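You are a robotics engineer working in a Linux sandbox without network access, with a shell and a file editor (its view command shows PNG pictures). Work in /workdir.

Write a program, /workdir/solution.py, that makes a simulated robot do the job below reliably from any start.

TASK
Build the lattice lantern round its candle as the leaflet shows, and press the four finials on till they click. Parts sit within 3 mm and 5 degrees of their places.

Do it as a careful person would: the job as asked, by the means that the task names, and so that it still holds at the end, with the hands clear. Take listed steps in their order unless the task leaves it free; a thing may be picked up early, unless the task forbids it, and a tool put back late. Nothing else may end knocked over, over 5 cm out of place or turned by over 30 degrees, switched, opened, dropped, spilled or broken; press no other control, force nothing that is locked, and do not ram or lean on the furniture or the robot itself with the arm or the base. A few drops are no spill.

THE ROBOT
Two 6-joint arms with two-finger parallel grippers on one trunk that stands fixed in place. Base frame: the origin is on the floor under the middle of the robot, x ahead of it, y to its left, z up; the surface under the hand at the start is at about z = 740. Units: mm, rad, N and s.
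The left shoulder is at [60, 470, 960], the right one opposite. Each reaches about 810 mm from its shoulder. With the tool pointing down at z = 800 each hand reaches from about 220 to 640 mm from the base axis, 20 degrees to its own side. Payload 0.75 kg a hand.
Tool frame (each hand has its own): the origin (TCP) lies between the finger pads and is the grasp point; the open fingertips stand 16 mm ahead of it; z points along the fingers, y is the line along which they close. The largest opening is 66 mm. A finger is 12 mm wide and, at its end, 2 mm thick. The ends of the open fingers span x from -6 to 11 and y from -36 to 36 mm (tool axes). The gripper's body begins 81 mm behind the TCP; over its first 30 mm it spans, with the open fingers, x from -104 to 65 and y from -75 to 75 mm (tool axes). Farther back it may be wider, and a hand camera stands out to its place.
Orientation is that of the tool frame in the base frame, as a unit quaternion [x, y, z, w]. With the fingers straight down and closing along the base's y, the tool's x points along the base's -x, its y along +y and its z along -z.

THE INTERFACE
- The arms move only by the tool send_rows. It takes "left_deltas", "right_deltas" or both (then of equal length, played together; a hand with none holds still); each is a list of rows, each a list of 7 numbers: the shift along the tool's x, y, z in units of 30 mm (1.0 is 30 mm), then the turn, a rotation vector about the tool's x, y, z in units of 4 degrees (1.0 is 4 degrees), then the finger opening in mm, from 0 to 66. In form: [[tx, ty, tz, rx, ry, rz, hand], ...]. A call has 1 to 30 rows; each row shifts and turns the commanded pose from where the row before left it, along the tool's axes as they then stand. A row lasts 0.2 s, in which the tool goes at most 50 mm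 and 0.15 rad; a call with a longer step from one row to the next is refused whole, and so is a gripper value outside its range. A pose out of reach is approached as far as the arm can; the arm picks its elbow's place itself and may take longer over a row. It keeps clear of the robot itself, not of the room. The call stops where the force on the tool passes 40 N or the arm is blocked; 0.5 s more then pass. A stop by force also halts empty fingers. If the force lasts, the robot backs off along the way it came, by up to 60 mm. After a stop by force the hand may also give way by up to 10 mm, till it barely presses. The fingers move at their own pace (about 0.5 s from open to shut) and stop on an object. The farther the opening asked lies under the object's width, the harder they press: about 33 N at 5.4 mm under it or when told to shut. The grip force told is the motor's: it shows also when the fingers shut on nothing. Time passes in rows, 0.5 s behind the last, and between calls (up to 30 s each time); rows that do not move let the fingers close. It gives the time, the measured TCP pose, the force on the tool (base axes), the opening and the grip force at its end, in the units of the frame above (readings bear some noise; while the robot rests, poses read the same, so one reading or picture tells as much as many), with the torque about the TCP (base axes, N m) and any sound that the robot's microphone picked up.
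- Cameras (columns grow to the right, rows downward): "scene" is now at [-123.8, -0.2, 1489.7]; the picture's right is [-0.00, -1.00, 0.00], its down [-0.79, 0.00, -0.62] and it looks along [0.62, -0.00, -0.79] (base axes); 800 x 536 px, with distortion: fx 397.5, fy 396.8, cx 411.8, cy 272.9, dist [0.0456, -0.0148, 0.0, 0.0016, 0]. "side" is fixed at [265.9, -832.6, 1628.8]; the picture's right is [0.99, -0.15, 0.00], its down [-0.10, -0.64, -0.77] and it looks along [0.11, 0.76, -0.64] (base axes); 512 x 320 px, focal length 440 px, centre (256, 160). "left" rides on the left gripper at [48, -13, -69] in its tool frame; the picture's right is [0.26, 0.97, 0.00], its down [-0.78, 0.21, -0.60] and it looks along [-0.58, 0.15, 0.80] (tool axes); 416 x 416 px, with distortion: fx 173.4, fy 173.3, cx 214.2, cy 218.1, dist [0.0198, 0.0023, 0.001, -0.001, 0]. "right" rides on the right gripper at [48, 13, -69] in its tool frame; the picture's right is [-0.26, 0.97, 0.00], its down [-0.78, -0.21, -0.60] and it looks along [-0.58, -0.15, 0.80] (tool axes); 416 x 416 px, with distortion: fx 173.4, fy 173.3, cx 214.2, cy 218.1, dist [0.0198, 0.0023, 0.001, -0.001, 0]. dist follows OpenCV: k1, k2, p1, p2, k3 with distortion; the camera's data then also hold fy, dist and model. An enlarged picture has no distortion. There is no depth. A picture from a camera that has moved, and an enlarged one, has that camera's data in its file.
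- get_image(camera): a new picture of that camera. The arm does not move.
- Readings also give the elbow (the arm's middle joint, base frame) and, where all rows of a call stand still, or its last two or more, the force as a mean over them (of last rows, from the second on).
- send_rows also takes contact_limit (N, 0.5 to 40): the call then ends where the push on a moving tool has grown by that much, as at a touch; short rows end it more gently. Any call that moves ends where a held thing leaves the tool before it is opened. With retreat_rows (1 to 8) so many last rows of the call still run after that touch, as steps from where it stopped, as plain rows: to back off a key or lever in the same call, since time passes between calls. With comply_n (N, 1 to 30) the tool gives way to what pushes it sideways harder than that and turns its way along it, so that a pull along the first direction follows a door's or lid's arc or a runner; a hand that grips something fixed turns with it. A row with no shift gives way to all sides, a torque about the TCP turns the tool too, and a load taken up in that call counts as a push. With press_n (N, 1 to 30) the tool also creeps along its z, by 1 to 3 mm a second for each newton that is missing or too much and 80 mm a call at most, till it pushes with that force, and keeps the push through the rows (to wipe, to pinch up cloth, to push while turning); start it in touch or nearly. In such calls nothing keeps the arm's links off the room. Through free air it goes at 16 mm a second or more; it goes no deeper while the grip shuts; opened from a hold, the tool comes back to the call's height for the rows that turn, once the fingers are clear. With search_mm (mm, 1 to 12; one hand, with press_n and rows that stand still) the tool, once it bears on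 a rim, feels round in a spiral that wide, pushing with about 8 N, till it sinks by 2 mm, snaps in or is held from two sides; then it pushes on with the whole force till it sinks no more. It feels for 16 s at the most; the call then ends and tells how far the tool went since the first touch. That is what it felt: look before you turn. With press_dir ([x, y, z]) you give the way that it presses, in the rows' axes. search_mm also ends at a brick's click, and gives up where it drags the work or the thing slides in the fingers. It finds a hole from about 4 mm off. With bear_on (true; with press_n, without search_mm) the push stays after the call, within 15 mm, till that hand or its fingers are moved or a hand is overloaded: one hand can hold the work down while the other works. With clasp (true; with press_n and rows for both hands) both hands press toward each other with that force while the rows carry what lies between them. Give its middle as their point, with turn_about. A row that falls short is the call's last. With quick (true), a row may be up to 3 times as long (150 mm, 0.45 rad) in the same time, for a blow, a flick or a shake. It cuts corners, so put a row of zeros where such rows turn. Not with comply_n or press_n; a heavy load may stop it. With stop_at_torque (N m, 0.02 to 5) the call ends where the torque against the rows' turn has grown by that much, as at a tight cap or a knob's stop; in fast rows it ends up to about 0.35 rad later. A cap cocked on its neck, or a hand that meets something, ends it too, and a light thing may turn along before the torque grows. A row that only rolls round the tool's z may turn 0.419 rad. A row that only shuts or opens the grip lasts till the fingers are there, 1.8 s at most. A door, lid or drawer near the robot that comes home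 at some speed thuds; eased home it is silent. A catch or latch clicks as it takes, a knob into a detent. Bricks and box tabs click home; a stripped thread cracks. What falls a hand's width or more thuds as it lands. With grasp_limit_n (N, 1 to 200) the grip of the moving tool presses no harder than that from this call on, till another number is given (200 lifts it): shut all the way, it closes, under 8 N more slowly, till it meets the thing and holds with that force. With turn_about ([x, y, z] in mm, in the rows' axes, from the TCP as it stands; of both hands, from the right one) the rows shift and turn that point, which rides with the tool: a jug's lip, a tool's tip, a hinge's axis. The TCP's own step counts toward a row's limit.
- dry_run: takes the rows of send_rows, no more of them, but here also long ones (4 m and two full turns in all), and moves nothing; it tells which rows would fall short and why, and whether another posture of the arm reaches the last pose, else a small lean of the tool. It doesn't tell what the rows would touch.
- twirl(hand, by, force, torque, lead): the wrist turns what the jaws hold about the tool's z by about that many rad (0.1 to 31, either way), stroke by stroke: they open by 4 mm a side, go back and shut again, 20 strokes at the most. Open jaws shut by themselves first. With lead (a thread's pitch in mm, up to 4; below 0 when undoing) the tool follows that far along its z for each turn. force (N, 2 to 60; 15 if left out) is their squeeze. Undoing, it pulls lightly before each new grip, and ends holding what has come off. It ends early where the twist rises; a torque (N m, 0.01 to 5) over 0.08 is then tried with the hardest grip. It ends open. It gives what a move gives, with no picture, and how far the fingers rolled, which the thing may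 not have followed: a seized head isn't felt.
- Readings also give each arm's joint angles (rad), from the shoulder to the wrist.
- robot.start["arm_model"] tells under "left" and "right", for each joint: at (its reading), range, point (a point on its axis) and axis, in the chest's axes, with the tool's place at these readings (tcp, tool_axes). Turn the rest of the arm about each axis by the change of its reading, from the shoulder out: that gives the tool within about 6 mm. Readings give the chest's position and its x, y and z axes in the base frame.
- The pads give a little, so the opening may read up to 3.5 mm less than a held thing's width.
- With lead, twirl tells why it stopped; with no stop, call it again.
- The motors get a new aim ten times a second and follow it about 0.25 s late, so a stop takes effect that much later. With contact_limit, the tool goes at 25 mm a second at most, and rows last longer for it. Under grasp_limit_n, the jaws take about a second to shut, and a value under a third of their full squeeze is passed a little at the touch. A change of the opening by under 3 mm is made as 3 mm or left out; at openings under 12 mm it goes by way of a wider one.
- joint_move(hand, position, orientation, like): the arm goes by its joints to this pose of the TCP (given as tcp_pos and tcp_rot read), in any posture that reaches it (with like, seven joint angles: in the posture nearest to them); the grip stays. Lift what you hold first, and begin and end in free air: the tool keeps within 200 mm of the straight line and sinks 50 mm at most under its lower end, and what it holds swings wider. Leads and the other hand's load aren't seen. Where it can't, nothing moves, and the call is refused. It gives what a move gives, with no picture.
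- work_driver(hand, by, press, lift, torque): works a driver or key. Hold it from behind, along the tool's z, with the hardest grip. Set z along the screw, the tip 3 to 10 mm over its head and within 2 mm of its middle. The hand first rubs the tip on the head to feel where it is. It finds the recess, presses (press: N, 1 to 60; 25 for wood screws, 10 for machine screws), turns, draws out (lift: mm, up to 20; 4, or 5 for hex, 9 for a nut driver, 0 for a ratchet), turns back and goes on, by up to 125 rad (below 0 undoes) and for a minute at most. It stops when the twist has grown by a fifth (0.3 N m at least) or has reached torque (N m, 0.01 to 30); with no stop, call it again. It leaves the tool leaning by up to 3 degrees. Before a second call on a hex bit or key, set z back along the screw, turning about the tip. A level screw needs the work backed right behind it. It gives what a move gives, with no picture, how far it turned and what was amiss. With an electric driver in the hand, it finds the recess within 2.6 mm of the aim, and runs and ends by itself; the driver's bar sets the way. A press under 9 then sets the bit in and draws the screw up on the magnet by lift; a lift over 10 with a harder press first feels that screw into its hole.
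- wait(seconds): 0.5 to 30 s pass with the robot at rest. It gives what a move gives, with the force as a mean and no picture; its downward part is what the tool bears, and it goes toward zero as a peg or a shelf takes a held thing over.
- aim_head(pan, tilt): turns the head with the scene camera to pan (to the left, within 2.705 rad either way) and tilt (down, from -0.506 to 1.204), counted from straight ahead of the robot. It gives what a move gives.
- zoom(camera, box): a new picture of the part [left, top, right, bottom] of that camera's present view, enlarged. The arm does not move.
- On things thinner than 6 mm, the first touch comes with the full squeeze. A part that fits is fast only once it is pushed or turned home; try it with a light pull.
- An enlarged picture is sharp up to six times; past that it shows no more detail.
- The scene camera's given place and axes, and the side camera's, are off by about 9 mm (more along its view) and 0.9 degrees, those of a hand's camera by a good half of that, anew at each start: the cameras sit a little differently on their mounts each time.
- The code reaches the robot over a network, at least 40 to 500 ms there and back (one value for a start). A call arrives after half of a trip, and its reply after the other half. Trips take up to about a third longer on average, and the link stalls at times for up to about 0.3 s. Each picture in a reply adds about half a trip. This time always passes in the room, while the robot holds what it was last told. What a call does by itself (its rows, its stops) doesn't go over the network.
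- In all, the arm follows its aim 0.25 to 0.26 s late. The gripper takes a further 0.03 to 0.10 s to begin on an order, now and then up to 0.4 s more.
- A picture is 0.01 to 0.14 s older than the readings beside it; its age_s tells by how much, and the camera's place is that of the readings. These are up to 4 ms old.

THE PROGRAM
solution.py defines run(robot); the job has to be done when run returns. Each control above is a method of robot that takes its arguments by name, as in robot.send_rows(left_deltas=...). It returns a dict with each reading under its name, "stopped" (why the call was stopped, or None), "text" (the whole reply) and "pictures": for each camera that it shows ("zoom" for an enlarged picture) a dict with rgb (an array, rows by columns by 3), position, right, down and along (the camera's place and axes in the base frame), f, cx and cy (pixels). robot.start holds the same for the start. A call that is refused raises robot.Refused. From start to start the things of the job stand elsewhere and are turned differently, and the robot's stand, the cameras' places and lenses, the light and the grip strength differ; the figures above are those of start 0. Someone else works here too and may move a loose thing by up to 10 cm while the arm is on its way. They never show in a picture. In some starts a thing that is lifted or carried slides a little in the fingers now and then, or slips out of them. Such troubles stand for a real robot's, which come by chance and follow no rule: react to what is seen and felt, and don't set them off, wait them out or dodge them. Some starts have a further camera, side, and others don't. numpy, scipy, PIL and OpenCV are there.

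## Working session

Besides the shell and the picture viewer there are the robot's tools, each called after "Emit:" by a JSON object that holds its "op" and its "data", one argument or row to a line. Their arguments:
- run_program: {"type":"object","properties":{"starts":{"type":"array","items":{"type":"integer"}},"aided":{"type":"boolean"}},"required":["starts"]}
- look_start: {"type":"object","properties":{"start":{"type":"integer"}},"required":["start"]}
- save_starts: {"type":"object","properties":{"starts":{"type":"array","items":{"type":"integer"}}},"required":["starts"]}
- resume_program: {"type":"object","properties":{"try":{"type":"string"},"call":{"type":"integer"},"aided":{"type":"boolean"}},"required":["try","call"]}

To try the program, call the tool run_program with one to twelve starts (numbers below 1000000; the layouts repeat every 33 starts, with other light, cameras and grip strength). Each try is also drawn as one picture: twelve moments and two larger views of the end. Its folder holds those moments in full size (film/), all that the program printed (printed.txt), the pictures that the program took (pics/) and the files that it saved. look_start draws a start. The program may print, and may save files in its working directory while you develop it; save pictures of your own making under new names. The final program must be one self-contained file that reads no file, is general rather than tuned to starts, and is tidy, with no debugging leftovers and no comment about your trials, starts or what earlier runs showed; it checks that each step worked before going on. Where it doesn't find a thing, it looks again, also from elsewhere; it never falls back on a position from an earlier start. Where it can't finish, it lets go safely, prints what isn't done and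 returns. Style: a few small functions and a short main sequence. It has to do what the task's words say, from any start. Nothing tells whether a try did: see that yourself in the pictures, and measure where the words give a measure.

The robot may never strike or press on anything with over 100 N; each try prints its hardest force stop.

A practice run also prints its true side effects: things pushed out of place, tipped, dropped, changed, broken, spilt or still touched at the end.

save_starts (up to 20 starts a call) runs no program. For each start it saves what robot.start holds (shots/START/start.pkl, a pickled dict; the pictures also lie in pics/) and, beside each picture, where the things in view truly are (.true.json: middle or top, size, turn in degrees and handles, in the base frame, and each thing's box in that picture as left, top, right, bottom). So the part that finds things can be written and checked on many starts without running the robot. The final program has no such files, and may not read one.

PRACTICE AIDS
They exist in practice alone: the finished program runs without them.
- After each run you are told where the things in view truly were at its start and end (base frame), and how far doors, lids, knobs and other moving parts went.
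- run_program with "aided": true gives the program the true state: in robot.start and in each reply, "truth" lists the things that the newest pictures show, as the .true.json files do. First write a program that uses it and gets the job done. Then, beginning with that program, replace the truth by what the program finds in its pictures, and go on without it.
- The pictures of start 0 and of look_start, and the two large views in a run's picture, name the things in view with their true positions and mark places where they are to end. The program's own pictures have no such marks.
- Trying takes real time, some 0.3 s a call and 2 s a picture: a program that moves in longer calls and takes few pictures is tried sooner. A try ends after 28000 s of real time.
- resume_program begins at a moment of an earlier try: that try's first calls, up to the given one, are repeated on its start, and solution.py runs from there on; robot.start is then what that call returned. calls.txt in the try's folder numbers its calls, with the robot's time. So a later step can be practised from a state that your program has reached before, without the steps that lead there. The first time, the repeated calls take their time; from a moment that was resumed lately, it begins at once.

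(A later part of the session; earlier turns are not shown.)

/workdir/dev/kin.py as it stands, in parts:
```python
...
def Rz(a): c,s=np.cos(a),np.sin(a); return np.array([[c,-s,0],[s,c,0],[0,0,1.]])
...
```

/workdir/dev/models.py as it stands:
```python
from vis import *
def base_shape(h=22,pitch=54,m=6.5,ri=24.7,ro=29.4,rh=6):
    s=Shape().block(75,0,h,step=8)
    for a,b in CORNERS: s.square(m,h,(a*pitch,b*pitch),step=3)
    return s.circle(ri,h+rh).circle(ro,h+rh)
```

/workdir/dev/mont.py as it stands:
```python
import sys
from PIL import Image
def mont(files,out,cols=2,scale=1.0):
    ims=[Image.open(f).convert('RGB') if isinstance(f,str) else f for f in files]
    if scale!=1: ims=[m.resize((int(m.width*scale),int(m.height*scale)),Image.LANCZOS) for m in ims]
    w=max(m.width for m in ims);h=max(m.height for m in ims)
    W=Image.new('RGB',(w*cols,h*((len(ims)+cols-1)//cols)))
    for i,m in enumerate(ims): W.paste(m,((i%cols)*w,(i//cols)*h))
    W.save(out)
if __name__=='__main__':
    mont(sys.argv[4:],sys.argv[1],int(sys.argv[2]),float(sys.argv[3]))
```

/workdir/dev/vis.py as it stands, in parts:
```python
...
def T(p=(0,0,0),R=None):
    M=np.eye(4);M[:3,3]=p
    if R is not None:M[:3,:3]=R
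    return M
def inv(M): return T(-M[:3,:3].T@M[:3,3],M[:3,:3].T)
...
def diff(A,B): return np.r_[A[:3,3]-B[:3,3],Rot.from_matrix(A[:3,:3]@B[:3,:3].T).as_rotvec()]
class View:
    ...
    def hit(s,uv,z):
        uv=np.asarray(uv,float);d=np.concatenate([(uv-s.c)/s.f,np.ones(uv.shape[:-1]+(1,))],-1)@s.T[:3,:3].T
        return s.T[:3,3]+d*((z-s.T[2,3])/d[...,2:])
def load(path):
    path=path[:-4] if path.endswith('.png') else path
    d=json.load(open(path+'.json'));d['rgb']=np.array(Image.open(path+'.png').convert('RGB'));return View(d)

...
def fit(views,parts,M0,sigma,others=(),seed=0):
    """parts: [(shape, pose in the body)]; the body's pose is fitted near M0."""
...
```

Emit:
{"op": "run_program", "data": {
  "starts": [33,34,35,36,37,38,39,40,41,42,43,44],
  "aided": true
}}

```text
start 33: the program ran to its end; ended at 11 s after 13 calls; force stops 0; side effects: none; picture: runs/009_start33/film.png
truly, at the start (base frame, mm): lantern base middle [576.0, 92.0, 754.0], turned -99.0 degrees; brass candle socket middle [409.0, 171.0, 751.0], turned 29.0 degrees; battery candle middle [364.0, -32.0, 774.0], turned 42.0 degrees; grooved post middle [441.0, 245.0, 830.0], turned -90.0 degrees; grooved post middle [497.0, 245.0, 830.0], turned -90.0 degrees; grooved post middle [553.0, 245.0, 830.0], turned -90.0 degrees; grooved post middle [609.0, 245.0, 830.0], turned -90.0 degrees; lattice pane middle [444.0, -80.0, 810.0], turned -90.0 degrees; lattice pane middle [498.0, -80.0, 810.0], turned -90.0 degrees; lattice pane middle [552.0, -80.0, 810.0], turned -90.0 degrees; lattice pane middle [606.0, -80.0, 810.0], turned -90.0 degrees; crown frame middle [580.0, 390.0, 755.0], turned -158.0 degrees; lattice grille middle [353.0, 380.0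, 757.0], turned -102.0 degrees; finial middle [458.0, -222.0, 749.0], turned -135.0 degrees; finial middle [380.0, 56.0, 749.0], turned 72.0 degrees; finial middle [433.0, 20.0, 749.0], turned 81.0 degrees
truly, at the end (base frame, mm): lantern base middle [576.0, 92.0, 754.0], turned -99.0 degrees; brass candle socket middle [409.0, 171.0, 751.0], turned 29.0 degrees; battery candle middle [364.0, -32.0, 774.0], turned 42.0 degrees; grooved post middle [441.0, 245.0, 830.0], turned -90.0 degrees; grooved post middle [497.0, 245.0, 830.0], turned -90.0 degrees; grooved post middle [553.0, 245.0, 830.0], turned -90.0 degrees; grooved post middle [609.0, 245.0, 830.0], turned -90.0 degrees; lattice pane middle [444.0, -80.0, 810.0], turned -90.0 degrees; lattice pane middle [498.0, -80.0, 810.0], turned -90.0 degrees; lattice pane middle [552.0, -80.0, 810.0], turned -90.0 degrees; lattice pane middle [606.0, -80.0, 810.0], turned -90.0 degrees; crown frame middle [580.0, 390.0, 755.0], turned -158.0 degrees; lattice grille middle [353.0, 380.0, 757.0], turned -102.0 degrees; finial middle [458.0, -222.0, 749.0], turned -135.0 degrees; finial middle [380.0, 56.0, 749.0], turned 72.0 degrees; finial middle [433.0, 20.0, 749.0], turned 81.0 degrees

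start 34: the program ran to its end; ended at 11 s after 13 calls; force stops 0; side effects: none; picture: runs/009_start34/film.png
truly, at the start (base frame, mm): lantern base middle [519.0, 15.0, 754.0], turned 96.0 degrees; brass candle socket middle [375.0, 61.0, 751.0], turned 75.0 degrees; battery candle middle [309.0, -65.0, 774.0], turned 107.0 degrees; grooved post middle [391.0, 145.0, 830.0], turned -90.0 degrees; grooved post middle [447.0, 145.0, 830.0], turned -90.0 degrees; grooved post middle [503.0, 145.0, 830.0], turned -90.0 degrees; grooved post middle [559.0, 145.0, 830.0], turned -90.0 degrees; lattice pane middle [394.0, -180.0, 810.0], turned -90.0 degrees; lattice pane middle [448.0, -180.0, 810.0], turned -90.0 degrees; lattice pane middle [502.0, -180.0, 810.0], turned -90.0 degrees; lattice pane middle [556.0, -180.0, 810.0], turned -90.0 degrees; crown frame middle [527.0, 335.0, 753.0], turned -179.0 degrees; lattice grille middle [342.0, 255.0, 757.0], turned -37.0 degrees; finial middle [570.0, -286.0, 749.0], turned -154.0 degrees; finial middle [328.0, -179.0, 749.0], turned 16.0 degrees; finial middle [421.0, -340.0, 749.0], turned 66.0 degrees
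truly, at the end (base frame, mm): lantern base middle [519.0, 15.0, 754.0], turned 96.0 degrees; brass candle socket middle [375.0, 61.0, 751.0], turned 75.0 degrees; battery candle middle [309.0, -65.0, 774.0], turned 107.0 degrees; grooved post middle [391.0, 145.0, 830.0], turned -90.0 degrees; grooved post middle [447.0, 145.0, 830.0], turned -90.0 degrees; grooved post middle [503.0, 145.0, 830.0], turned -90.0 degrees; grooved post middle [559.0, 145.0, 830.0], turned -90.0 degrees; lattice pane middle [394.0, -180.0, 810.0], turned -90.0 degrees; lattice pane middle [448.0, -180.0, 810.0], turned -90.0 degrees; lattice pane middle [502.0, -180.0, 810.0], turned -90.0 degrees; lattice pane middle [556.0, -180.0, 810.0], turned -90.0 degrees; crown frame middle [527.0, 335.0, 753.0], turned -179.0 degrees; lattice grille middle [342.0, 255.0, 757.0], turned -37.0 degrees; finial middle [570.0, -286.0, 749.0], turned -154.0 degrees; finial middle [328.0, -179.0, 749.0], turned 16.0 degrees; finial middle [421.0, -340.0, 749.0], turned 66.0 degrees

start 35: the program ran to its end; ended at 12 s after 13 calls; force stops 0; side effects: none; picture: runs/009_start35/film.png
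truly, at the start (base frame, mm): lantern base middle [528.0, 21.0, 754.0], turned -68.0 degrees; brass candle socket middle [373.0, 16.0, 751.0], turned -178.0 degrees; battery candle middle [451.0, -322.0, 774.0], turned -122.0 degrees; grooved post middle [391.0, 145.0, 830.0], turned -90.0 degrees; grooved post middle [447.0, 145.0, 830.0], turned -90.0 degrees; grooved post middle [503.0, 145.0, 830.0], turned -90.0 degrees; grooved post middle [559.0, 145.0, 830.0], turned -90.0 degrees; lattice pane middle [394.0, -180.0, 810.0], turned -90.0 degrees; lattice pane middle [448.0, -180.0, 810.0], turned -90.0 degrees; lattice pane middle [502.0, -180.0, 810.0], turned -90.0 degrees; lattice pane middle [556.0, -180.0, 810.0], turned -90.0 degrees; crown frame middle [520.0, 328.0, 754.0], turned 30.0 degrees; lattice grille middle [310.0, 324.0, 757.0], turned 124.0 degrees; finial middle [324.0, -296.0, 749.0], turned 96.0 degrees; finial middle [300.0, -57.0, 749.0], turned 14.0 degrees; finial middle [583.0, -315.0, 749.0], turned -62.0 degrees
truly, at the end (base frame, mm): lantern base middle [528.0, 21.0, 754.0], turned -68.0 degrees; brass candle socket middle [373.0, 16.0, 751.0], turned -178.0 degrees; battery candle middle [451.0, -322.0, 774.0], turned -122.0 degrees; grooved post middle [391.0, 145.0, 830.0], turned -90.0 degrees; grooved post middle [447.0, 145.0, 830.0], turned -90.0 degrees; grooved post middle [503.0, 145.0, 830.0], turned -90.0 degrees; grooved post middle [559.0, 145.0, 830.0], turned -90.0 degrees; lattice pane middle [394.0, -180.0, 810.0], turned -90.0 degrees; lattice pane middle [448.0, -180.0, 810.0], turned -90.0 degrees; lattice pane middle [502.0, -180.0, 810.0], turned -90.0 degrees; lattice pane middle [556.0, -180.0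, 810.0], turned -90.0 degrees; crown frame middle [520.0, 328.0, 754.0], turned 30.0 degrees; lattice grille middle [310.0, 324.0, 757.0], turned 124.0 degrees; finial middle [324.0, -296.0, 749.0], turned 96.0 degrees; finial middle [300.0, -57.0, 749.0], turned 14.0 degrees; finial middle [583.0, -315.0, 749.0], turned -62.0 degrees

start 36: the program ran to its end; ended at 12 s after 13 calls; force stops 0; side effects: none; picture: runs/009_start36/film.png
truly, at the start (base frame, mm): lantern base middle [589.0, -38.0, 754.0], turned 168.0 degrees; brass candle socket middle [369.0, 0.0, 751.0], turned -40.0 degrees; battery candle middle [356.0, 165.0, 774.0], turned -112.0 degrees; grooved post middle [441.0, 95.0, 830.0], turned -90.0 degrees; grooved post middle [497.0, 95.0, 830.0], turned -90.0 degrees; grooved post middle [553.0, 95.0, 830.0], turned -90.0 degrees; grooved post middle [609.0, 95.0, 830.0], turned -90.0 degrees; lattice pane middle [444.0, -230.0, 810.0], turned -90.0 degrees; lattice pane middle [498.0, -230.0, 810.0], turned -90.0 degrees; lattice pane middle [552.0, -230.0, 810.0], turned -90.0 degrees; lattice pane middle [606.0, -230.0, 810.0], turned -90.0 degrees; crown frame middle [512.0, 290.0, 752.0], turned 177.0 degrees; lattice grille middle [363.0, 281.0, 757.0], turned 44.0 degrees; finial middle [537.0, -343.0, 749.0], turned -138.0 degrees; finial middle [609.0, -306.0, 749.0], turned 76.0 degrees; finial middle [386.0, -235.0, 749.0], turned -89.0 degrees
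truly, at the end (base frame, mm): lantern base middle [589.0, -38.0, 754.0], turned 168.0 degrees; brass candle socket middle [369.0, 0.0, 751.0], turned -40.0 degrees; battery candle middle [356.0, 165.0, 774.0], turned -112.0 degrees; grooved post middle [441.0, 95.0, 830.0], turned -90.0 degrees; grooved post middle [497.0, 95.0, 830.0], turned -90.0 degrees; grooved post middle [553.0, 95.0, 830.0], turned -90.0 degrees; grooved post middle [609.0, 95.0, 830.0], turned -90.0 degrees; lattice pane middle [444.0, -230.0, 810.0], turned -90.0 degrees; lattice pane middle [498.0, -230.0, 810.0], turned -90.0 degrees; lattice pane middle [552.0, -230.0, 810.0], turned -90.0 degrees; lattice pane middle [606.0, -230.0, 810.0], turned -90.0 degrees; crown frame middle [512.0, 290.0, 752.0], turned 177.0 degrees; lattice grille middle [363.0, 281.0, 757.0], turned 44.0 degrees; finial middle [537.0, -343.0, 749.0], turned -138.0 degrees; finial middle [609.0, -306.0, 749.0], turned 76.0 degrees; finial middle [386.0, -235.0, 749.0], turned -89.0 degrees

start 37: the program ran to its end; ended at 11 s after 13 calls; force stops 0; side effects: none; picture: runs/009_start37/film.png
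truly, at the start (base frame, mm): lantern base middle [558.0, -60.0, 754.0], turned 0.0 degrees; brass candle socket middle [444.0, 174.0, 751.0], turned -108.0 degrees; battery candle middle [356.0, -364.0, 774.0], turned -53.0 degrees; grooved post middle [441.0, 95.0, 830.0], turned -90.0 degrees; grooved post middle [497.0, 95.0, 830.0], turned -90.0 degrees; grooved post middle [553.0, 95.0, 830.0], turned -90.0 degrees; grooved post middle [609.0, 95.0, 830.0], turned -90.0 degrees; lattice pane middle [444.0, -230.0, 810.0], turned -90.0 degrees; lattice pane middle [498.0, -230.0, 810.0], turned -90.0 degrees; lattice pane middle [552.0, -230.0, 810.0], turned -90.0 degrees; lattice pane middle [606.0, -230.0, 810.0], turned -90.0 degrees; crown frame middle [615.0, 245.0, 754.0], turned -3.0 degrees; lattice grille middle [359.0, 270.0, 757.0], turned 89.0 degrees; finial middle [379.0, -236.0, 749.0], turned -12.0 degrees; finial middle [323.0, -104.0, 749.0], turned 108.0 degrees; finial middle [405.0, -84.0, 749.0], turned -55.0 degrees
truly, at the end (base frame, mm): lantern base middle [558.0, -60.0, 754.0], turned 0.0 degrees; brass candle socket middle [444.0, 174.0, 751.0], turned -108.0 degrees; battery candle middle [356.0, -364.0, 774.0], turned -53.0 degrees; grooved post middle [441.0, 95.0, 830.0], turned -90.0 degrees; grooved post middle [497.0, 95.0, 830.0], turned -90.0 degrees; grooved post middle [553.0, 95.0, 830.0], turned -90.0 degrees; grooved post middle [609.0, 95.0, 830.0], turned -90.0 degrees; lattice pane middle [444.0, -230.0, 810.0], turned -90.0 degrees; lattice pane middle [498.0, -230.0, 810.0], turned -90.0 degrees; lattice pane middle [552.0, -230.0, 810.0], turned -90.0 degrees; lattice pane middle [606.0, -230.0, 810.0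], turned -90.0 degrees; crown frame middle [615.0, 245.0, 754.0], turned -3.0 degrees; lattice grille middle [359.0, 270.0, 757.0], turned 89.0 degrees; finial middle [379.0, -236.0, 749.0], turned -12.0 degrees; finial middle [323.0, -104.0, 749.0], turned 108.0 degrees; finial middle [405.0, -84.0, 749.0], turned -55.0 degrees

start 38: the program ran to its end; ended at 11 s after 13 calls; force stops 0; side effects: none; picture: runs/009_start38/film.png
truly, at the start (base frame, mm): lantern base middle [517.0, 107.0, 754.0], turned -11.0 degrees; brass candle socket middle [320.0, -164.0, 751.0], turned 39.0 degrees; battery candle middle [314.0, 212.0, 774.0], turned -160.0 degrees; grooved post middle [391.0, 245.0, 830.0], turned -90.0 degrees; grooved post middle [447.0, 245.0, 830.0], turned -90.0 degrees; grooved post middle [503.0, 245.0, 830.0], turned -90.0 degrees; grooved post middle [559.0, 245.0, 830.0], turned -90.0 degrees; lattice pane middle [394.0, -80.0, 810.0], turned -90.0 degrees; lattice pane middle [448.0, -80.0, 810.0], turned -90.0 degrees; lattice pane middle [502.0, -80.0, 810.0], turned -90.0 degrees; lattice pane middle [556.0, -80.0, 810.0], turned -90.0 degrees; crown frame middle [586.0, 401.0, 753.0], turned -164.0 degrees; lattice grille middle [335.0, 334.0, 757.0], turned -46.0 degrees; finial middle [275.0, 61.0, 749.0], turned 178.0 degrees; finial middle [561.0, -203.0, 749.0], turned 133.0 degrees; finial middle [374.0, 102.0, 749.0], turned 136.0 degrees
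truly, at the end (base frame, mm): lantern base middle [517.0, 107.0, 754.0], turned -11.0 degrees; brass candle socket middle [320.0, -164.0, 751.0], turned 39.0 degrees; battery candle middle [314.0, 212.0, 774.0], turned -160.0 degrees; grooved post middle [391.0, 245.0, 830.0], turned -90.0 degrees; grooved post middle [447.0, 245.0, 830.0], turned -90.0 degrees; grooved post middle [503.0, 245.0, 830.0], turned -90.0 degrees; grooved post middle [559.0, 245.0, 830.0], turned -90.0 degrees; lattice pane middle [394.0, -80.0, 810.0], turned -90.0 degrees; lattice pane middle [448.0, -80.0, 810.0], turned -90.0 degrees; lattice pane middle [502.0, -80.0, 810.0], turned -90.0 degrees; lattice pane middle [556.0, -80.0, 810.0], turned -90.0 degrees; crown frame middle [586.0, 401.0, 753.0], turned -164.0 degrees; lattice grille middle [335.0, 334.0, 757.0], turned -46.0 degrees; finial middle [275.0, 61.0, 749.0], turned 178.0 degrees; finial middle [561.0, -203.0, 749.0], turned 133.0 degrees; finial middle [374.0, 102.0, 749.0], turned 136.0 degrees

start 39: the program ran to its end; ended at 12 s after 13 calls; force stops 0; side effects: none; picture: runs/009_start39/film.png
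truly, at the start (base frame, mm): lantern base middle [510.0, 3.0, 754.0], turned -143.0 degrees; brass candle socket middle [311.0, 48.0, 751.0], turned 20.0 degrees; battery candle middle [404.0, -293.0, 774.0], turned 6.0 degrees; grooved post middle [391.0, 145.0, 830.0], turned -90.0 degrees; grooved post middle [447.0, 145.0, 830.0], turned -90.0 degrees; grooved post middle [503.0, 145.0, 830.0], turned -90.0 degrees; grooved post middle [559.0, 145.0, 830.0], turned -90.0 degrees; lattice pane middle [394.0, -180.0, 810.0], turned -90.0 degrees; lattice pane middle [448.0, -180.0, 810.0], turned -90.0 degrees; lattice pane middle [502.0, -180.0, 810.0], turned -90.0 degrees; lattice pane middle [556.0, -180.0, 810.0], turned -90.0 degrees; crown frame middle [584.0, 307.0, 753.0], turned -21.0 degrees; lattice grille middle [371.0, 242.0, 757.0], turned 143.0 degrees; finial middle [660.0, -291.0, 749.0], turned 32.0 degrees; finial middle [609.0, -336.0, 749.0], turned 121.0 degrees; finial middle [372.0, -38.0, 749.0], turned -14.0 degrees
truly, at the end (base frame, mm): lantern base middle [510.0, 3.0, 754.0], turned -143.0 degrees; brass candle socket middle [311.0, 48.0, 751.0], turned 20.0 degrees; battery candle middle [404.0, -293.0, 774.0], turned 6.0 degrees; grooved post middle [391.0, 145.0, 830.0], turned -90.0 degrees; grooved post middle [447.0, 145.0, 830.0], turned -90.0 degrees; grooved post middle [503.0, 145.0, 830.0], turned -90.0 degrees; grooved post middle [559.0, 145.0, 830.0], turned -90.0 degrees; lattice pane middle [394.0, -180.0, 810.0], turned -90.0 degrees; lattice pane middle [448.0, -180.0, 810.0], turned -90.0 degrees; lattice pane middle [502.0, -180.0, 810.0], turned -90.0 degrees; lattice pane middle [556.0, -180.0, 810.0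], turned -90.0 degrees; crown frame middle [584.0, 307.0, 753.0], turned -21.0 degrees; lattice grille middle [371.0, 242.0, 757.0], turned 143.0 degrees; finial middle [660.0, -291.0, 749.0], turned 32.0 degrees; finial middle [609.0, -336.0, 749.0], turned 121.0 degrees; finial middle [372.0, -38.0, 749.0], turned -14.0 degrees

start 40: the program ran to its end; ended at 11 s after 13 calls; force stops 0; side effects: none; picture: runs/009_start40/film.png
truly, at the start (base frame, mm): lantern base middle [464.0, 102.0, 754.0], turned 96.0 degrees; brass candle socket middle [298.0, 25.0, 751.0], turned 45.0 degrees; battery candle middle [425.0, 335.0, 774.0], turned 117.0 degrees; grooved post middle [391.0, 245.0, 830.0], turned -90.0 degrees; grooved post middle [447.0, 245.0, 830.0], turned -90.0 degrees; grooved post middle [503.0, 245.0, 830.0], turned -90.0 degrees; grooved post middle [559.0, 245.0, 830.0], turned -90.0 degrees; lattice pane middle [394.0, -80.0, 810.0], turned -90.0 degrees; lattice pane middle [448.0, -80.0, 810.0], turned -90.0 degrees; lattice pane middle [502.0, -80.0, 810.0], turned -90.0 degrees; lattice pane middle [556.0, -80.0, 810.0], turned -90.0 degrees; crown frame middle [550.0, 424.0, 754.0], turned 91.0 degrees; lattice grille middle [355.0, 470.0, 758.0], turned -101.0 degrees; finial middle [311.0, -59.0, 749.0], turned -99.0 degrees; finial middle [512.0, -174.0, 749.0], turned 52.0 degrees; finial middle [379.0, -227.0, 749.0], turned -49.0 degrees
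truly, at the end (base frame, mm): lantern base middle [464.0, 102.0, 754.0], turned 96.0 degrees; brass candle socket middle [298.0, 25.0, 751.0], turned 45.0 degrees; battery candle middle [425.0, 335.0, 774.0], turned 117.0 degrees; grooved post middle [391.0, 245.0, 830.0], turned -90.0 degrees; grooved post middle [447.0, 245.0, 830.0], turned -90.0 degrees; grooved post middle [503.0, 245.0, 830.0], turned -90.0 degrees; grooved post middle [559.0, 245.0, 830.0], turned -90.0 degrees; lattice pane middle [394.0, -80.0, 810.0], turned -90.0 degrees; lattice pane middle [448.0, -80.0, 810.0], turned -90.0 degrees; lattice pane middle [502.0, -80.0, 810.0], turned -90.0 degrees; lattice pane middle [556.0, -80.0, 810.0], turned -90.0 degrees; crown frame middle [550.0, 424.0, 754.0], turned 91.0 degrees; lattice grille middle [355.0, 470.0, 758.0], turned -101.0 degrees; finial middle [311.0, -59.0, 749.0], turned -99.0 degrees; finial middle [512.0, -174.0, 749.0], turned 52.0 degrees; finial middle [379.0, -227.0, 749.0], turned -49.0 degrees

start 41: the program ran to its end; ended at 11 s after 13 calls; force stops 0; side effects: none; picture: runs/009_start41/film.png
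truly, at the start (base frame, mm): lantern base middle [527.0, 55.0, 754.0], turned -34.0 degrees; brass candle socket middle [280.0, 123.0, 751.0], turned -87.0 degrees; battery candle middle [308.0, -228.0, 774.0], turned 65.0 degrees; grooved post middle [391.0, 195.0, 830.0], turned -90.0 degrees; grooved post middle [447.0, 195.0, 830.0], turned -90.0 degrees; grooved post middle [503.0, 195.0, 830.0], turned -90.0 degrees; grooved post middle [559.0, 195.0, 830.0], turned -90.0 degrees; lattice pane middle [394.0, -130.0, 810.0], turned -90.0 degrees; lattice pane middle [448.0, -130.0, 810.0], turned -90.0 degrees; lattice pane middle [502.0, -130.0, 810.0], turned -90.0 degrees; lattice pane middle [556.0, -130.0, 810.0], turned -90.0 degrees; crown frame middle [504.0, 301.0, 755.0], turned -91.0 degrees; lattice grille middle [327.0, 340.0, 757.0], turned 2.0 degrees; finial middle [285.0, -1.0, 749.0], turned -143.0 degrees; finial middle [649.0, -258.0, 749.0], turned -143.0 degrees; finial middle [385.0, -268.0, 749.0], turned 155.0 degrees
truly, at the end (base frame, mm): lantern base middle [527.0, 55.0, 754.0], turned -34.0 degrees; brass candle socket middle [280.0, 123.0, 751.0], turned -87.0 degrees; battery candle middle [308.0, -228.0, 774.0], turned 65.0 degrees; grooved post middle [391.0, 195.0, 830.0], turned -90.0 degrees; grooved post middle [447.0, 195.0, 830.0], turned -90.0 degrees; grooved post middle [503.0, 195.0, 830.0], turned -90.0 degrees; grooved post middle [559.0, 195.0, 830.0], turned -90.0 degrees; lattice pane middle [394.0, -130.0, 810.0], turned -90.0 degrees; lattice pane middle [448.0, -130.0, 810.0], turned -90.0 degrees; lattice pane middle [502.0, -130.0, 810.0], turned -90.0 degrees; lattice pane middle [556.0, -130.0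, 810.0], turned -90.0 degrees; crown frame middle [504.0, 301.0, 755.0], turned -91.0 degrees; lattice grille middle [327.0, 340.0, 757.0], turned 2.0 degrees; finial middle [285.0, -1.0, 749.0], turned -143.0 degrees; finial middle [649.0, -258.0, 749.0], turned -143.0 degrees; finial middle [385.0, -268.0, 749.0], turned 155.0 degrees

start 42: the program ran to its end; ended at 11 s after 13 calls; force stops 0; side effects: none; picture: runs/009_start42/film.png
truly, at the start (base frame, mm): lantern base middle [558.0, -72.0, 754.0], turned 95.0 degrees; brass candle socket middle [445.0, 210.0, 751.0], turned -80.0 degrees; battery candle middle [333.0, -202.0, 774.0], turned 56.0 degrees; grooved post middle [441.0, 95.0, 830.0], turned -90.0 degrees; grooved post middle [497.0, 95.0, 830.0], turned -90.0 degrees; grooved post middle [553.0, 95.0, 830.0], turned -90.0 degrees; grooved post middle [609.0, 95.0, 830.0], turned -90.0 degrees; lattice pane middle [444.0, -230.0, 810.0], turned -90.0 degrees; lattice pane middle [498.0, -230.0, 810.0], turned -90.0 degrees; lattice pane middle [552.0, -230.0, 810.0], turned -90.0 degrees; lattice pane middle [606.0, -230.0, 810.0], turned -90.0 degrees; crown frame middle [591.0, 279.0, 754.0], turned -69.0 degrees; lattice grille middle [361.0, -27.0, 757.0], turned -9.0 degrees; finial middle [668.0, -91.0, 749.0], turned 14.0 degrees; finial middle [443.0, -18.0, 749.0], turned -19.0 degrees; finial middle [409.0, -121.0, 749.0], turned -64.0 degrees
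truly, at the end (base frame, mm): lantern base middle [558.0, -72.0, 754.0], turned 95.0 degrees; brass candle socket middle [445.0, 210.0, 751.0], turned -80.0 degrees; battery candle middle [333.0, -202.0, 774.0], turned 56.0 degrees; grooved post middle [441.0, 95.0, 830.0], turned -90.0 degrees; grooved post middle [497.0, 95.0, 830.0], turned -90.0 degrees; grooved post middle [553.0, 95.0, 830.0], turned -90.0 degrees; grooved post middle [609.0, 95.0, 830.0], turned -90.0 degrees; lattice pane middle [444.0, -230.0, 810.0], turned -90.0 degrees; lattice pane middle [498.0, -230.0, 810.0], turned -90.0 degrees; lattice pane middle [552.0, -230.0, 810.0], turned -90.0 degrees; lattice pane middle [606.0, -230.0, 810.0], turned -90.0 degrees; crown frame middle [591.0, 279.0, 754.0], turned -69.0 degrees; lattice grille middle [361.0, -27.0, 757.0], turned -9.0 degrees; finial middle [668.0, -91.0, 749.0], turned 14.0 degrees; finial middle [443.0, -18.0, 749.0], turned -19.0 degrees; finial middle [409.0, -121.0, 749.0], turned -64.0 degrees

start 43: the program ran to its end; ended at 13 s after 13 calls; force stops 0; side effects: none; picture: runs/009_start43/film.png
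truly, at the start (base frame, mm): lantern base middle [596.0, -31.0, 754.0], turned 90.0 degrees; brass candle socket middle [416.0, -333.0, 751.0], turned 43.0 degrees; battery candle middle [353.0, 133.0, 774.0], turned -61.0 degrees; grooved post middle [441.0, 95.0, 830.0], turned -90.0 degrees; grooved post middle [497.0, 95.0, 830.0], turned -90.0 degrees; grooved post middle [553.0, 95.0, 830.0], turned -90.0 degrees; grooved post middle [609.0, 95.0, 830.0], turned -90.0 degrees; lattice pane middle [444.0, -230.0, 810.0], turned -90.0 degrees; lattice pane middle [498.0, -230.0, 810.0], turned -90.0 degrees; lattice pane middle [552.0, -230.0, 810.0], turned -90.0 degrees; lattice pane middle [606.0, -230.0, 810.0], turned -90.0 degrees; crown frame middle [582.0, 206.0, 755.0], turned -15.0 degrees; lattice grille middle [356.0, 222.0, 757.0], turned 81.0 degrees; finial middle [409.0, -13.0, 749.0], turned -98.0 degrees; finial middle [368.0, -220.0, 749.0], turned 105.0 degrees; finial middle [461.0, -69.0, 749.0], turned 45.0 degrees
truly, at the end (base frame, mm): lantern base middle [596.0, -31.0, 754.0], turned 90.0 degrees; brass candle socket middle [416.0, -333.0, 751.0], turned 43.0 degrees; battery candle middle [353.0, 133.0, 774.0], turned -61.0 degrees; grooved post middle [441.0, 95.0, 830.0], turned -90.0 degrees; grooved post middle [497.0, 95.0, 830.0], turned -90.0 degrees; grooved post middle [553.0, 95.0, 830.0], turned -90.0 degrees; grooved post middle [609.0, 95.0, 830.0], turned -90.0 degrees; lattice pane middle [444.0, -230.0, 810.0], turned -90.0 degrees; lattice pane middle [498.0, -230.0, 810.0], turned -90.0 degrees; lattice pane middle [552.0, -230.0, 810.0], turned -90.0 degrees; lattice pane middle [606.0, -230.0, 810.0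], turned -90.0 degrees; crown frame middle [582.0, 206.0, 755.0], turned -15.0 degrees; lattice grille middle [356.0, 222.0, 757.0], turned 81.0 degrees; finial middle [409.0, -13.0, 749.0], turned -98.0 degrees; finial middle [368.0, -220.0, 749.0], turned 105.0 degrees; finial middle [461.0, -69.0, 749.0], turned 45.0 degrees

start 44: the program ran to its end; ended at 13 s after 13 calls; force stops 0; side effects: none; picture: runs/009_start44/film.png
truly, at the start (base frame, mm): lantern base middle [543.0, 8.0, 754.0], turned -70.0 degrees; brass candle socket middle [356.0, 65.0, 751.0], turned -150.0 degrees; battery candle middle [405.0, -39.0, 774.0], turned -161.0 degrees; grooved post middle [391.0, 145.0, 830.0], turned -90.0 degrees; grooved post middle [447.0, 145.0, 830.0], turned -90.0 degrees; grooved post middle [503.0, 145.0, 830.0], turned -90.0 degrees; grooved post middle [559.0, 145.0, 830.0], turned -90.0 degrees; lattice pane middle [394.0, -180.0, 810.0], turned -90.0 degrees; lattice pane middle [448.0, -180.0, 810.0], turned -90.0 degrees; lattice pane middle [502.0, -180.0, 810.0], turned -90.0 degrees; lattice pane middle [556.0, -180.0, 810.0], turned -90.0 degrees; crown frame middle [507.0, 306.0, 755.0], turned -42.0 degrees; lattice grille middle [337.0, 224.0, 757.0], turned 109.0 degrees; finial middle [591.0, -328.0, 749.0], turned -72.0 degrees; finial middle [279.0, -207.0, 749.0], turned -9.0 degrees; finial middle [593.0, -245.0, 749.0], turned -110.0 degrees
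truly, at the end (base frame, mm): lantern base middle [543.0, 8.0, 754.0], turned -70.0 degrees; brass candle socket middle [356.0, 65.0, 751.0], turned -150.0 degrees; battery candle middle [405.0, -39.0, 774.0], turned -161.0 degrees; grooved post middle [391.0, 145.0, 830.0], turned -90.0 degrees; grooved post middle [447.0, 145.0, 830.0], turned -90.0 degrees; grooved post middle [503.0, 145.0, 830.0], turned -90.0 degrees; grooved post middle [559.0, 145.0, 830.0], turned -90.0 degrees; lattice pane middle [394.0, -180.0, 810.0], turned -90.0 degrees; lattice pane middle [448.0, -180.0, 810.0], turned -90.0 degrees; lattice pane middle [502.0, -180.0, 810.0], turned -90.0 degrees; lattice pane middle [556.0, -180.0, 810.0], turned -90.0 degrees; crown frame middle [507.0, 306.0, 755.0], turned -42.0 degrees; lattice grille middle [337.0, 224.0, 757.0], turned 109.0 degrees; finial middle [591.0, -328.0, 749.0], turned -72.0 degrees; finial middle [279.0, -207.0, 749.0], turned -9.0 degrees; finial middle [593.0, -245.0, 749.0], turned -110.0 degrees
```

```bash
cd /workdir; ls runs; python3 dev/mont.py /tmp/a.png 3 0.8 $(for r in $(ls -d runs/* | tail -12); do ls $r/pics/*zoom.png | head -1; done)
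```

```text
003_start0
004_start0
005_start0
006_start12
007_start3
008_start3
009_start33
009_start34
009_start35
009_start36
009_start37
009_start38
009_start39
009_start40
009_start41
009_start42
009_start43
009_start44
```

View /tmp/a.png

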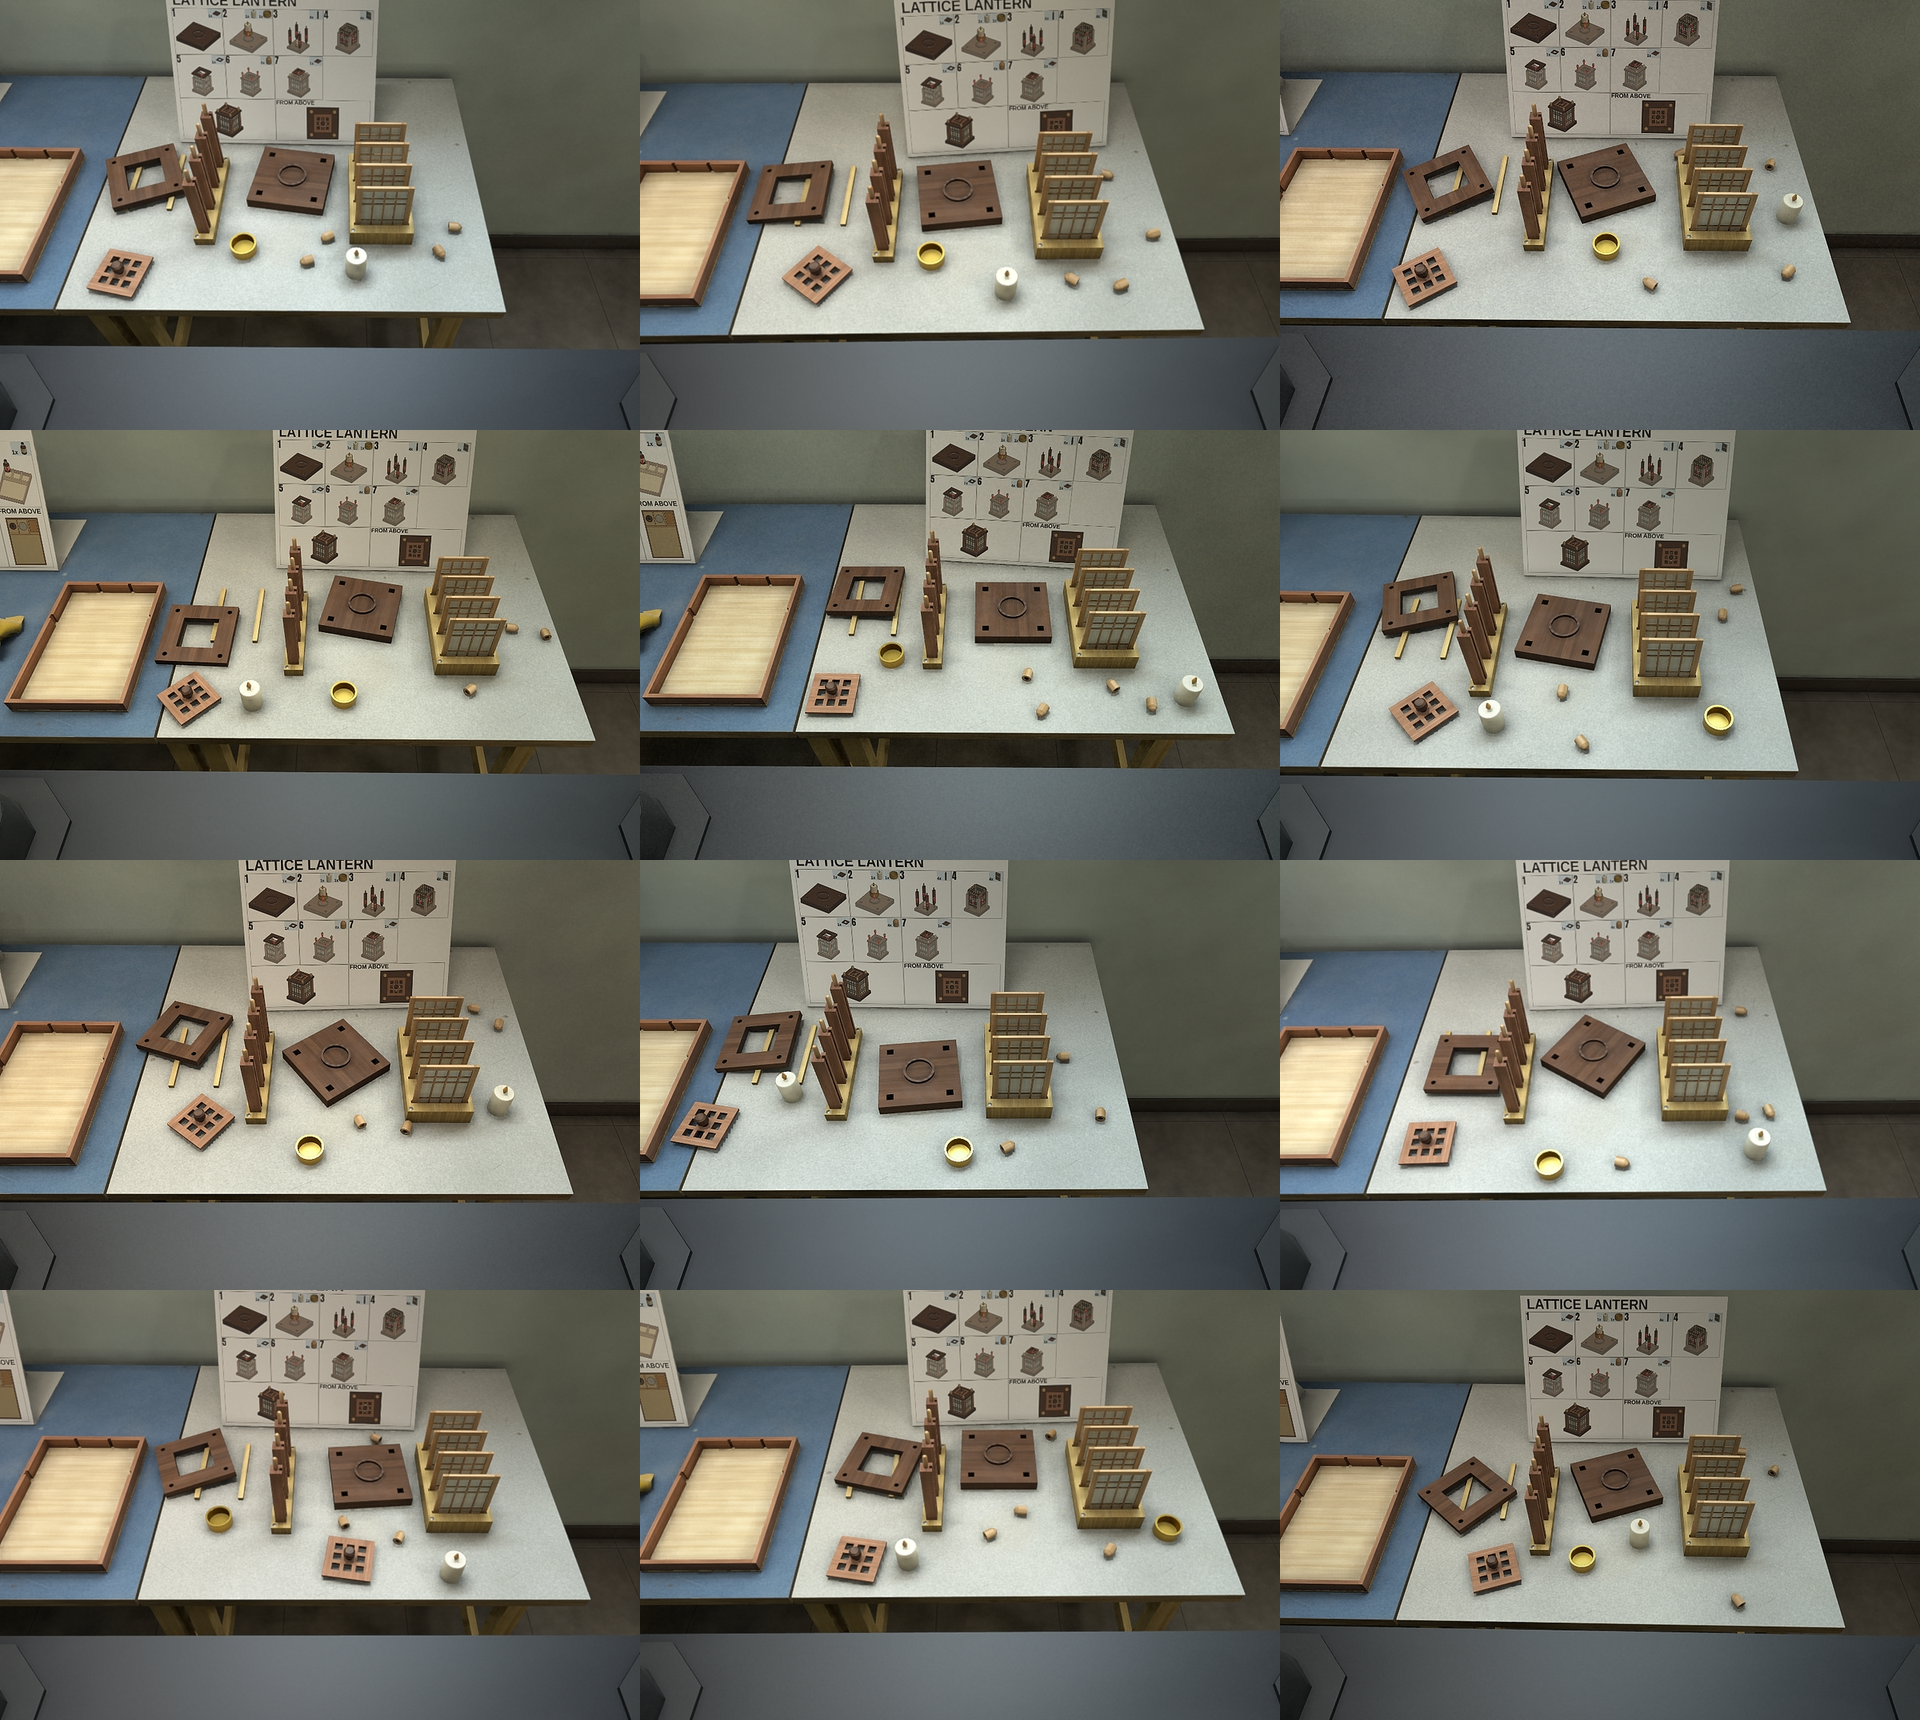

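```bash
cd /workdir; cat > /tmp/m2.py <<'E'
import sys;sys.path.insert(0,'/workdir/dev')
from models import *
np.set_printoptions(precision=1,suppress=True,linewidth=200)
P='/workdir/runs/003_start0/pics/'
v=load(P+'010_zoom');B=T([576,92,740],Rz(np.radians(-99)))
M,q,_=fit([v],[(base_shape(m=6.14,ri=24.4,ro=29),np.eye(4))],B,[8,8,8,1,1,1]);print(diff(M,B),q)
C=B@inv(M)@v.T
def L(n): 
    v=load(P+n+'_zoom');v.T=C;return v
def onx(v,uv,x):
    a=v.hit(uv,0);o=v.T[:3,3];return o+(a-o)*((x-o[0])/(a[...,:1]-o[0]))
v=L('011');b=v.hit([348,526],740);print('post rack',b,onx(v,[[346,506],[283,503]],b[0]));z=onx(v,[346,506],b[0])[2];print(v.hit([[407,238]],z))
v=L('012');b=v.hit([[237,1015-538],[479,1019-538]],740);print('pane rack',b,onx(v,[[237,970-538],[489,973-538]],b[0,0]));z=onx(v,[237,970-538],b[0,0])[2];print(v.hit([[238,664-538],[255,938-538],[470,941-538]],z))
print('pane',onx(v,np.array([[267,793],[492,797],[286,806],[469,810],[285,835],[285,855],[282,918],[333,820],[378,820],[424,820]])-[0,538],441.5))
v=L('013');print('post',onx(v,np.array([[1392,829],[1448,830],[1407,752],[1421,813],[1470,1061]])-[800,538],431))
print('crown',v.hit(np.array([[1026,709],[1354,633],[1058,939],[1116,741],[1288,701],[1311,813],[1138,856],[1067,722],[1322,663],[1364,831],[1093,899],[1055,722],[1079,722]])-[800,538],762))
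print('stick',v.hit(np.array([[1315,945],[1342,946],[1415,689]])-[800,538],748))
v=L('014');
for z in (750,752):print('grille',v.hit(np.array([[311,1224],[579,1277],[441,1521],[161,1463],[234,1425],[277,1433],[296,1394],[370,1453],[414,1462],[439,1424]])-[0,1076],z))
print(onx(v,np.array([[161,1463],[163,1471]])-[0,1076],v.hit([161,1463-1076],751)[0]))
print(onx(v,np.array([[312,1335],[397,1345],[350,1322],[322,1322],[378,1324],[378,1378]])-[0,1076],353))
v=L('015');print('socket',v.hit(np.array([[865,1287],[1001,1287],[878,1287],[987,1287]])-[800,1076],762))
print('candle',onx(v,np.array([[1436,1352],[1540,1352],[1488,1352],[1490,1319],[1478,1338],[1502,1338]])-[800,1076],364))
E
python3 /tmp/m2.py
python3 -c "
from PIL import Image
P='runs/003_start0/pics/'
import sys;sys.path.insert(0,'dev')
from mont import mont
mont([Image.open(P+'016_zoom.png'),Image.open(P+'013_zoom.png').crop((570,170,730,330)).resize((538,538),Image.BICUBIC)],'/tmp/a.png',2,0.9)"
```

```text
[-0.   8.5  1.   0.   0.  -0. ] 0.8725351570885611
post rack [420.6 230.9 740. ] [[420.6 228.5 758.6]
 [420.6 262.6 760.7]]
[[632.9 225.2 758.6]]
pane rack [[ 423.2  -21.5  740. ]
 [ 422.5 -137.1  740. ]] [[ 423.2  -20.6  775.1]
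 [ 423.2 -137.5  775.1]]
[[ 627.4  -22.1  775.1]
 [ 442.3  -29.2  775.1]
 [ 442.  -130.2  775.1]]
pane [[ 441.5  -31.   875.7]
 [ 441.5 -127.7  875. ]
 [ 441.5  -39.5  867.6]
 [ 441.5 -118.8  866.6]
 [ 441.5  -39.9  848.8]
 [ 441.5  -40.5  835.5]
 [ 441.5  -41.1  791.1]
 [ 441.5  -60.4  859. ]
 [ 441.5  -79.9  859.4]
 [ 441.5 -100.   859.8]]
post [[431.  254.  891.8]
 [431.  235.  891.6]
 [431.  240.3 928.7]
 [431.  242.3 899.8]
 [431.  254.7 762.8]]
crown [[620.5 480.6 762. ]
 [671.5 350.3 762. ]
 [490.4 429.1 762. ]
 [601.7 436.7 762. ]
 [627.6 369.5 762. ]
 [561.  344.7 762. ]
 [535.6 409.6 762. ]
 [612.8 460.7 762. ]
 [651.8 360.2 762. ]
 [551.2 320.6 762. ]
 [511.8 421.3 762. ]
 [612.7 465.9 762. ]
 [612.9 455.6 762. ]]
stick [[500.8 333.2 748. ]
 [500.5 322.2 748. ]
 [650.9 322.4 748. ]]
grille [[405.  414.6 750. ]
 [387.1 331.5 750. ]
 [304.9 349.6 750. ]
 [322.5 431.9 750. ]
 [335.2 415.6 750. ]
 [332.7 402.8 750. ]
 [345.7 401.4 750. ]
 [326.5 375.1 750. ]
 [323.7 362.1 750. ]
 [336.2 358.5 750. ]]
grille [[403.6 413.4 752. ]
 [385.7 330.6 752. ]
 [303.8 348.6 752. ]
 [321.3 430.7 752. ]
 [333.9 414.4 752. ]
 [331.4 401.7 752. ]
 [344.4 400.3 752. ]
 [325.3 374.1 752. ]
 [322.5 361.1 752. ]
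 [335.  357.6 752. ]]
[[321.9 431.3 751. ]
 [321.9 432.4 746.8]]
[[353.  392.3 769.1]
 [353.  370.1 764.6]
 [353.  379.4 775.8]
 [353.  387.3 775.7]
 [353.  372.  775. ]
 [353.  381.1 747.5]]
socket [[409.5 195.8 762. ]
 [410.2 146.1 762. ]
 [409.6 191.  762. ]
 [410.1 151.2 762. ]]
candle [[364.  -13.3 789.5]
 [364.  -49.4 790.2]
 [364.  -31.3 789.8]
 [364.  -31.3 809.4]
 [364.  -27.6 798.1]
 [364.  -35.9 798.3]]
```

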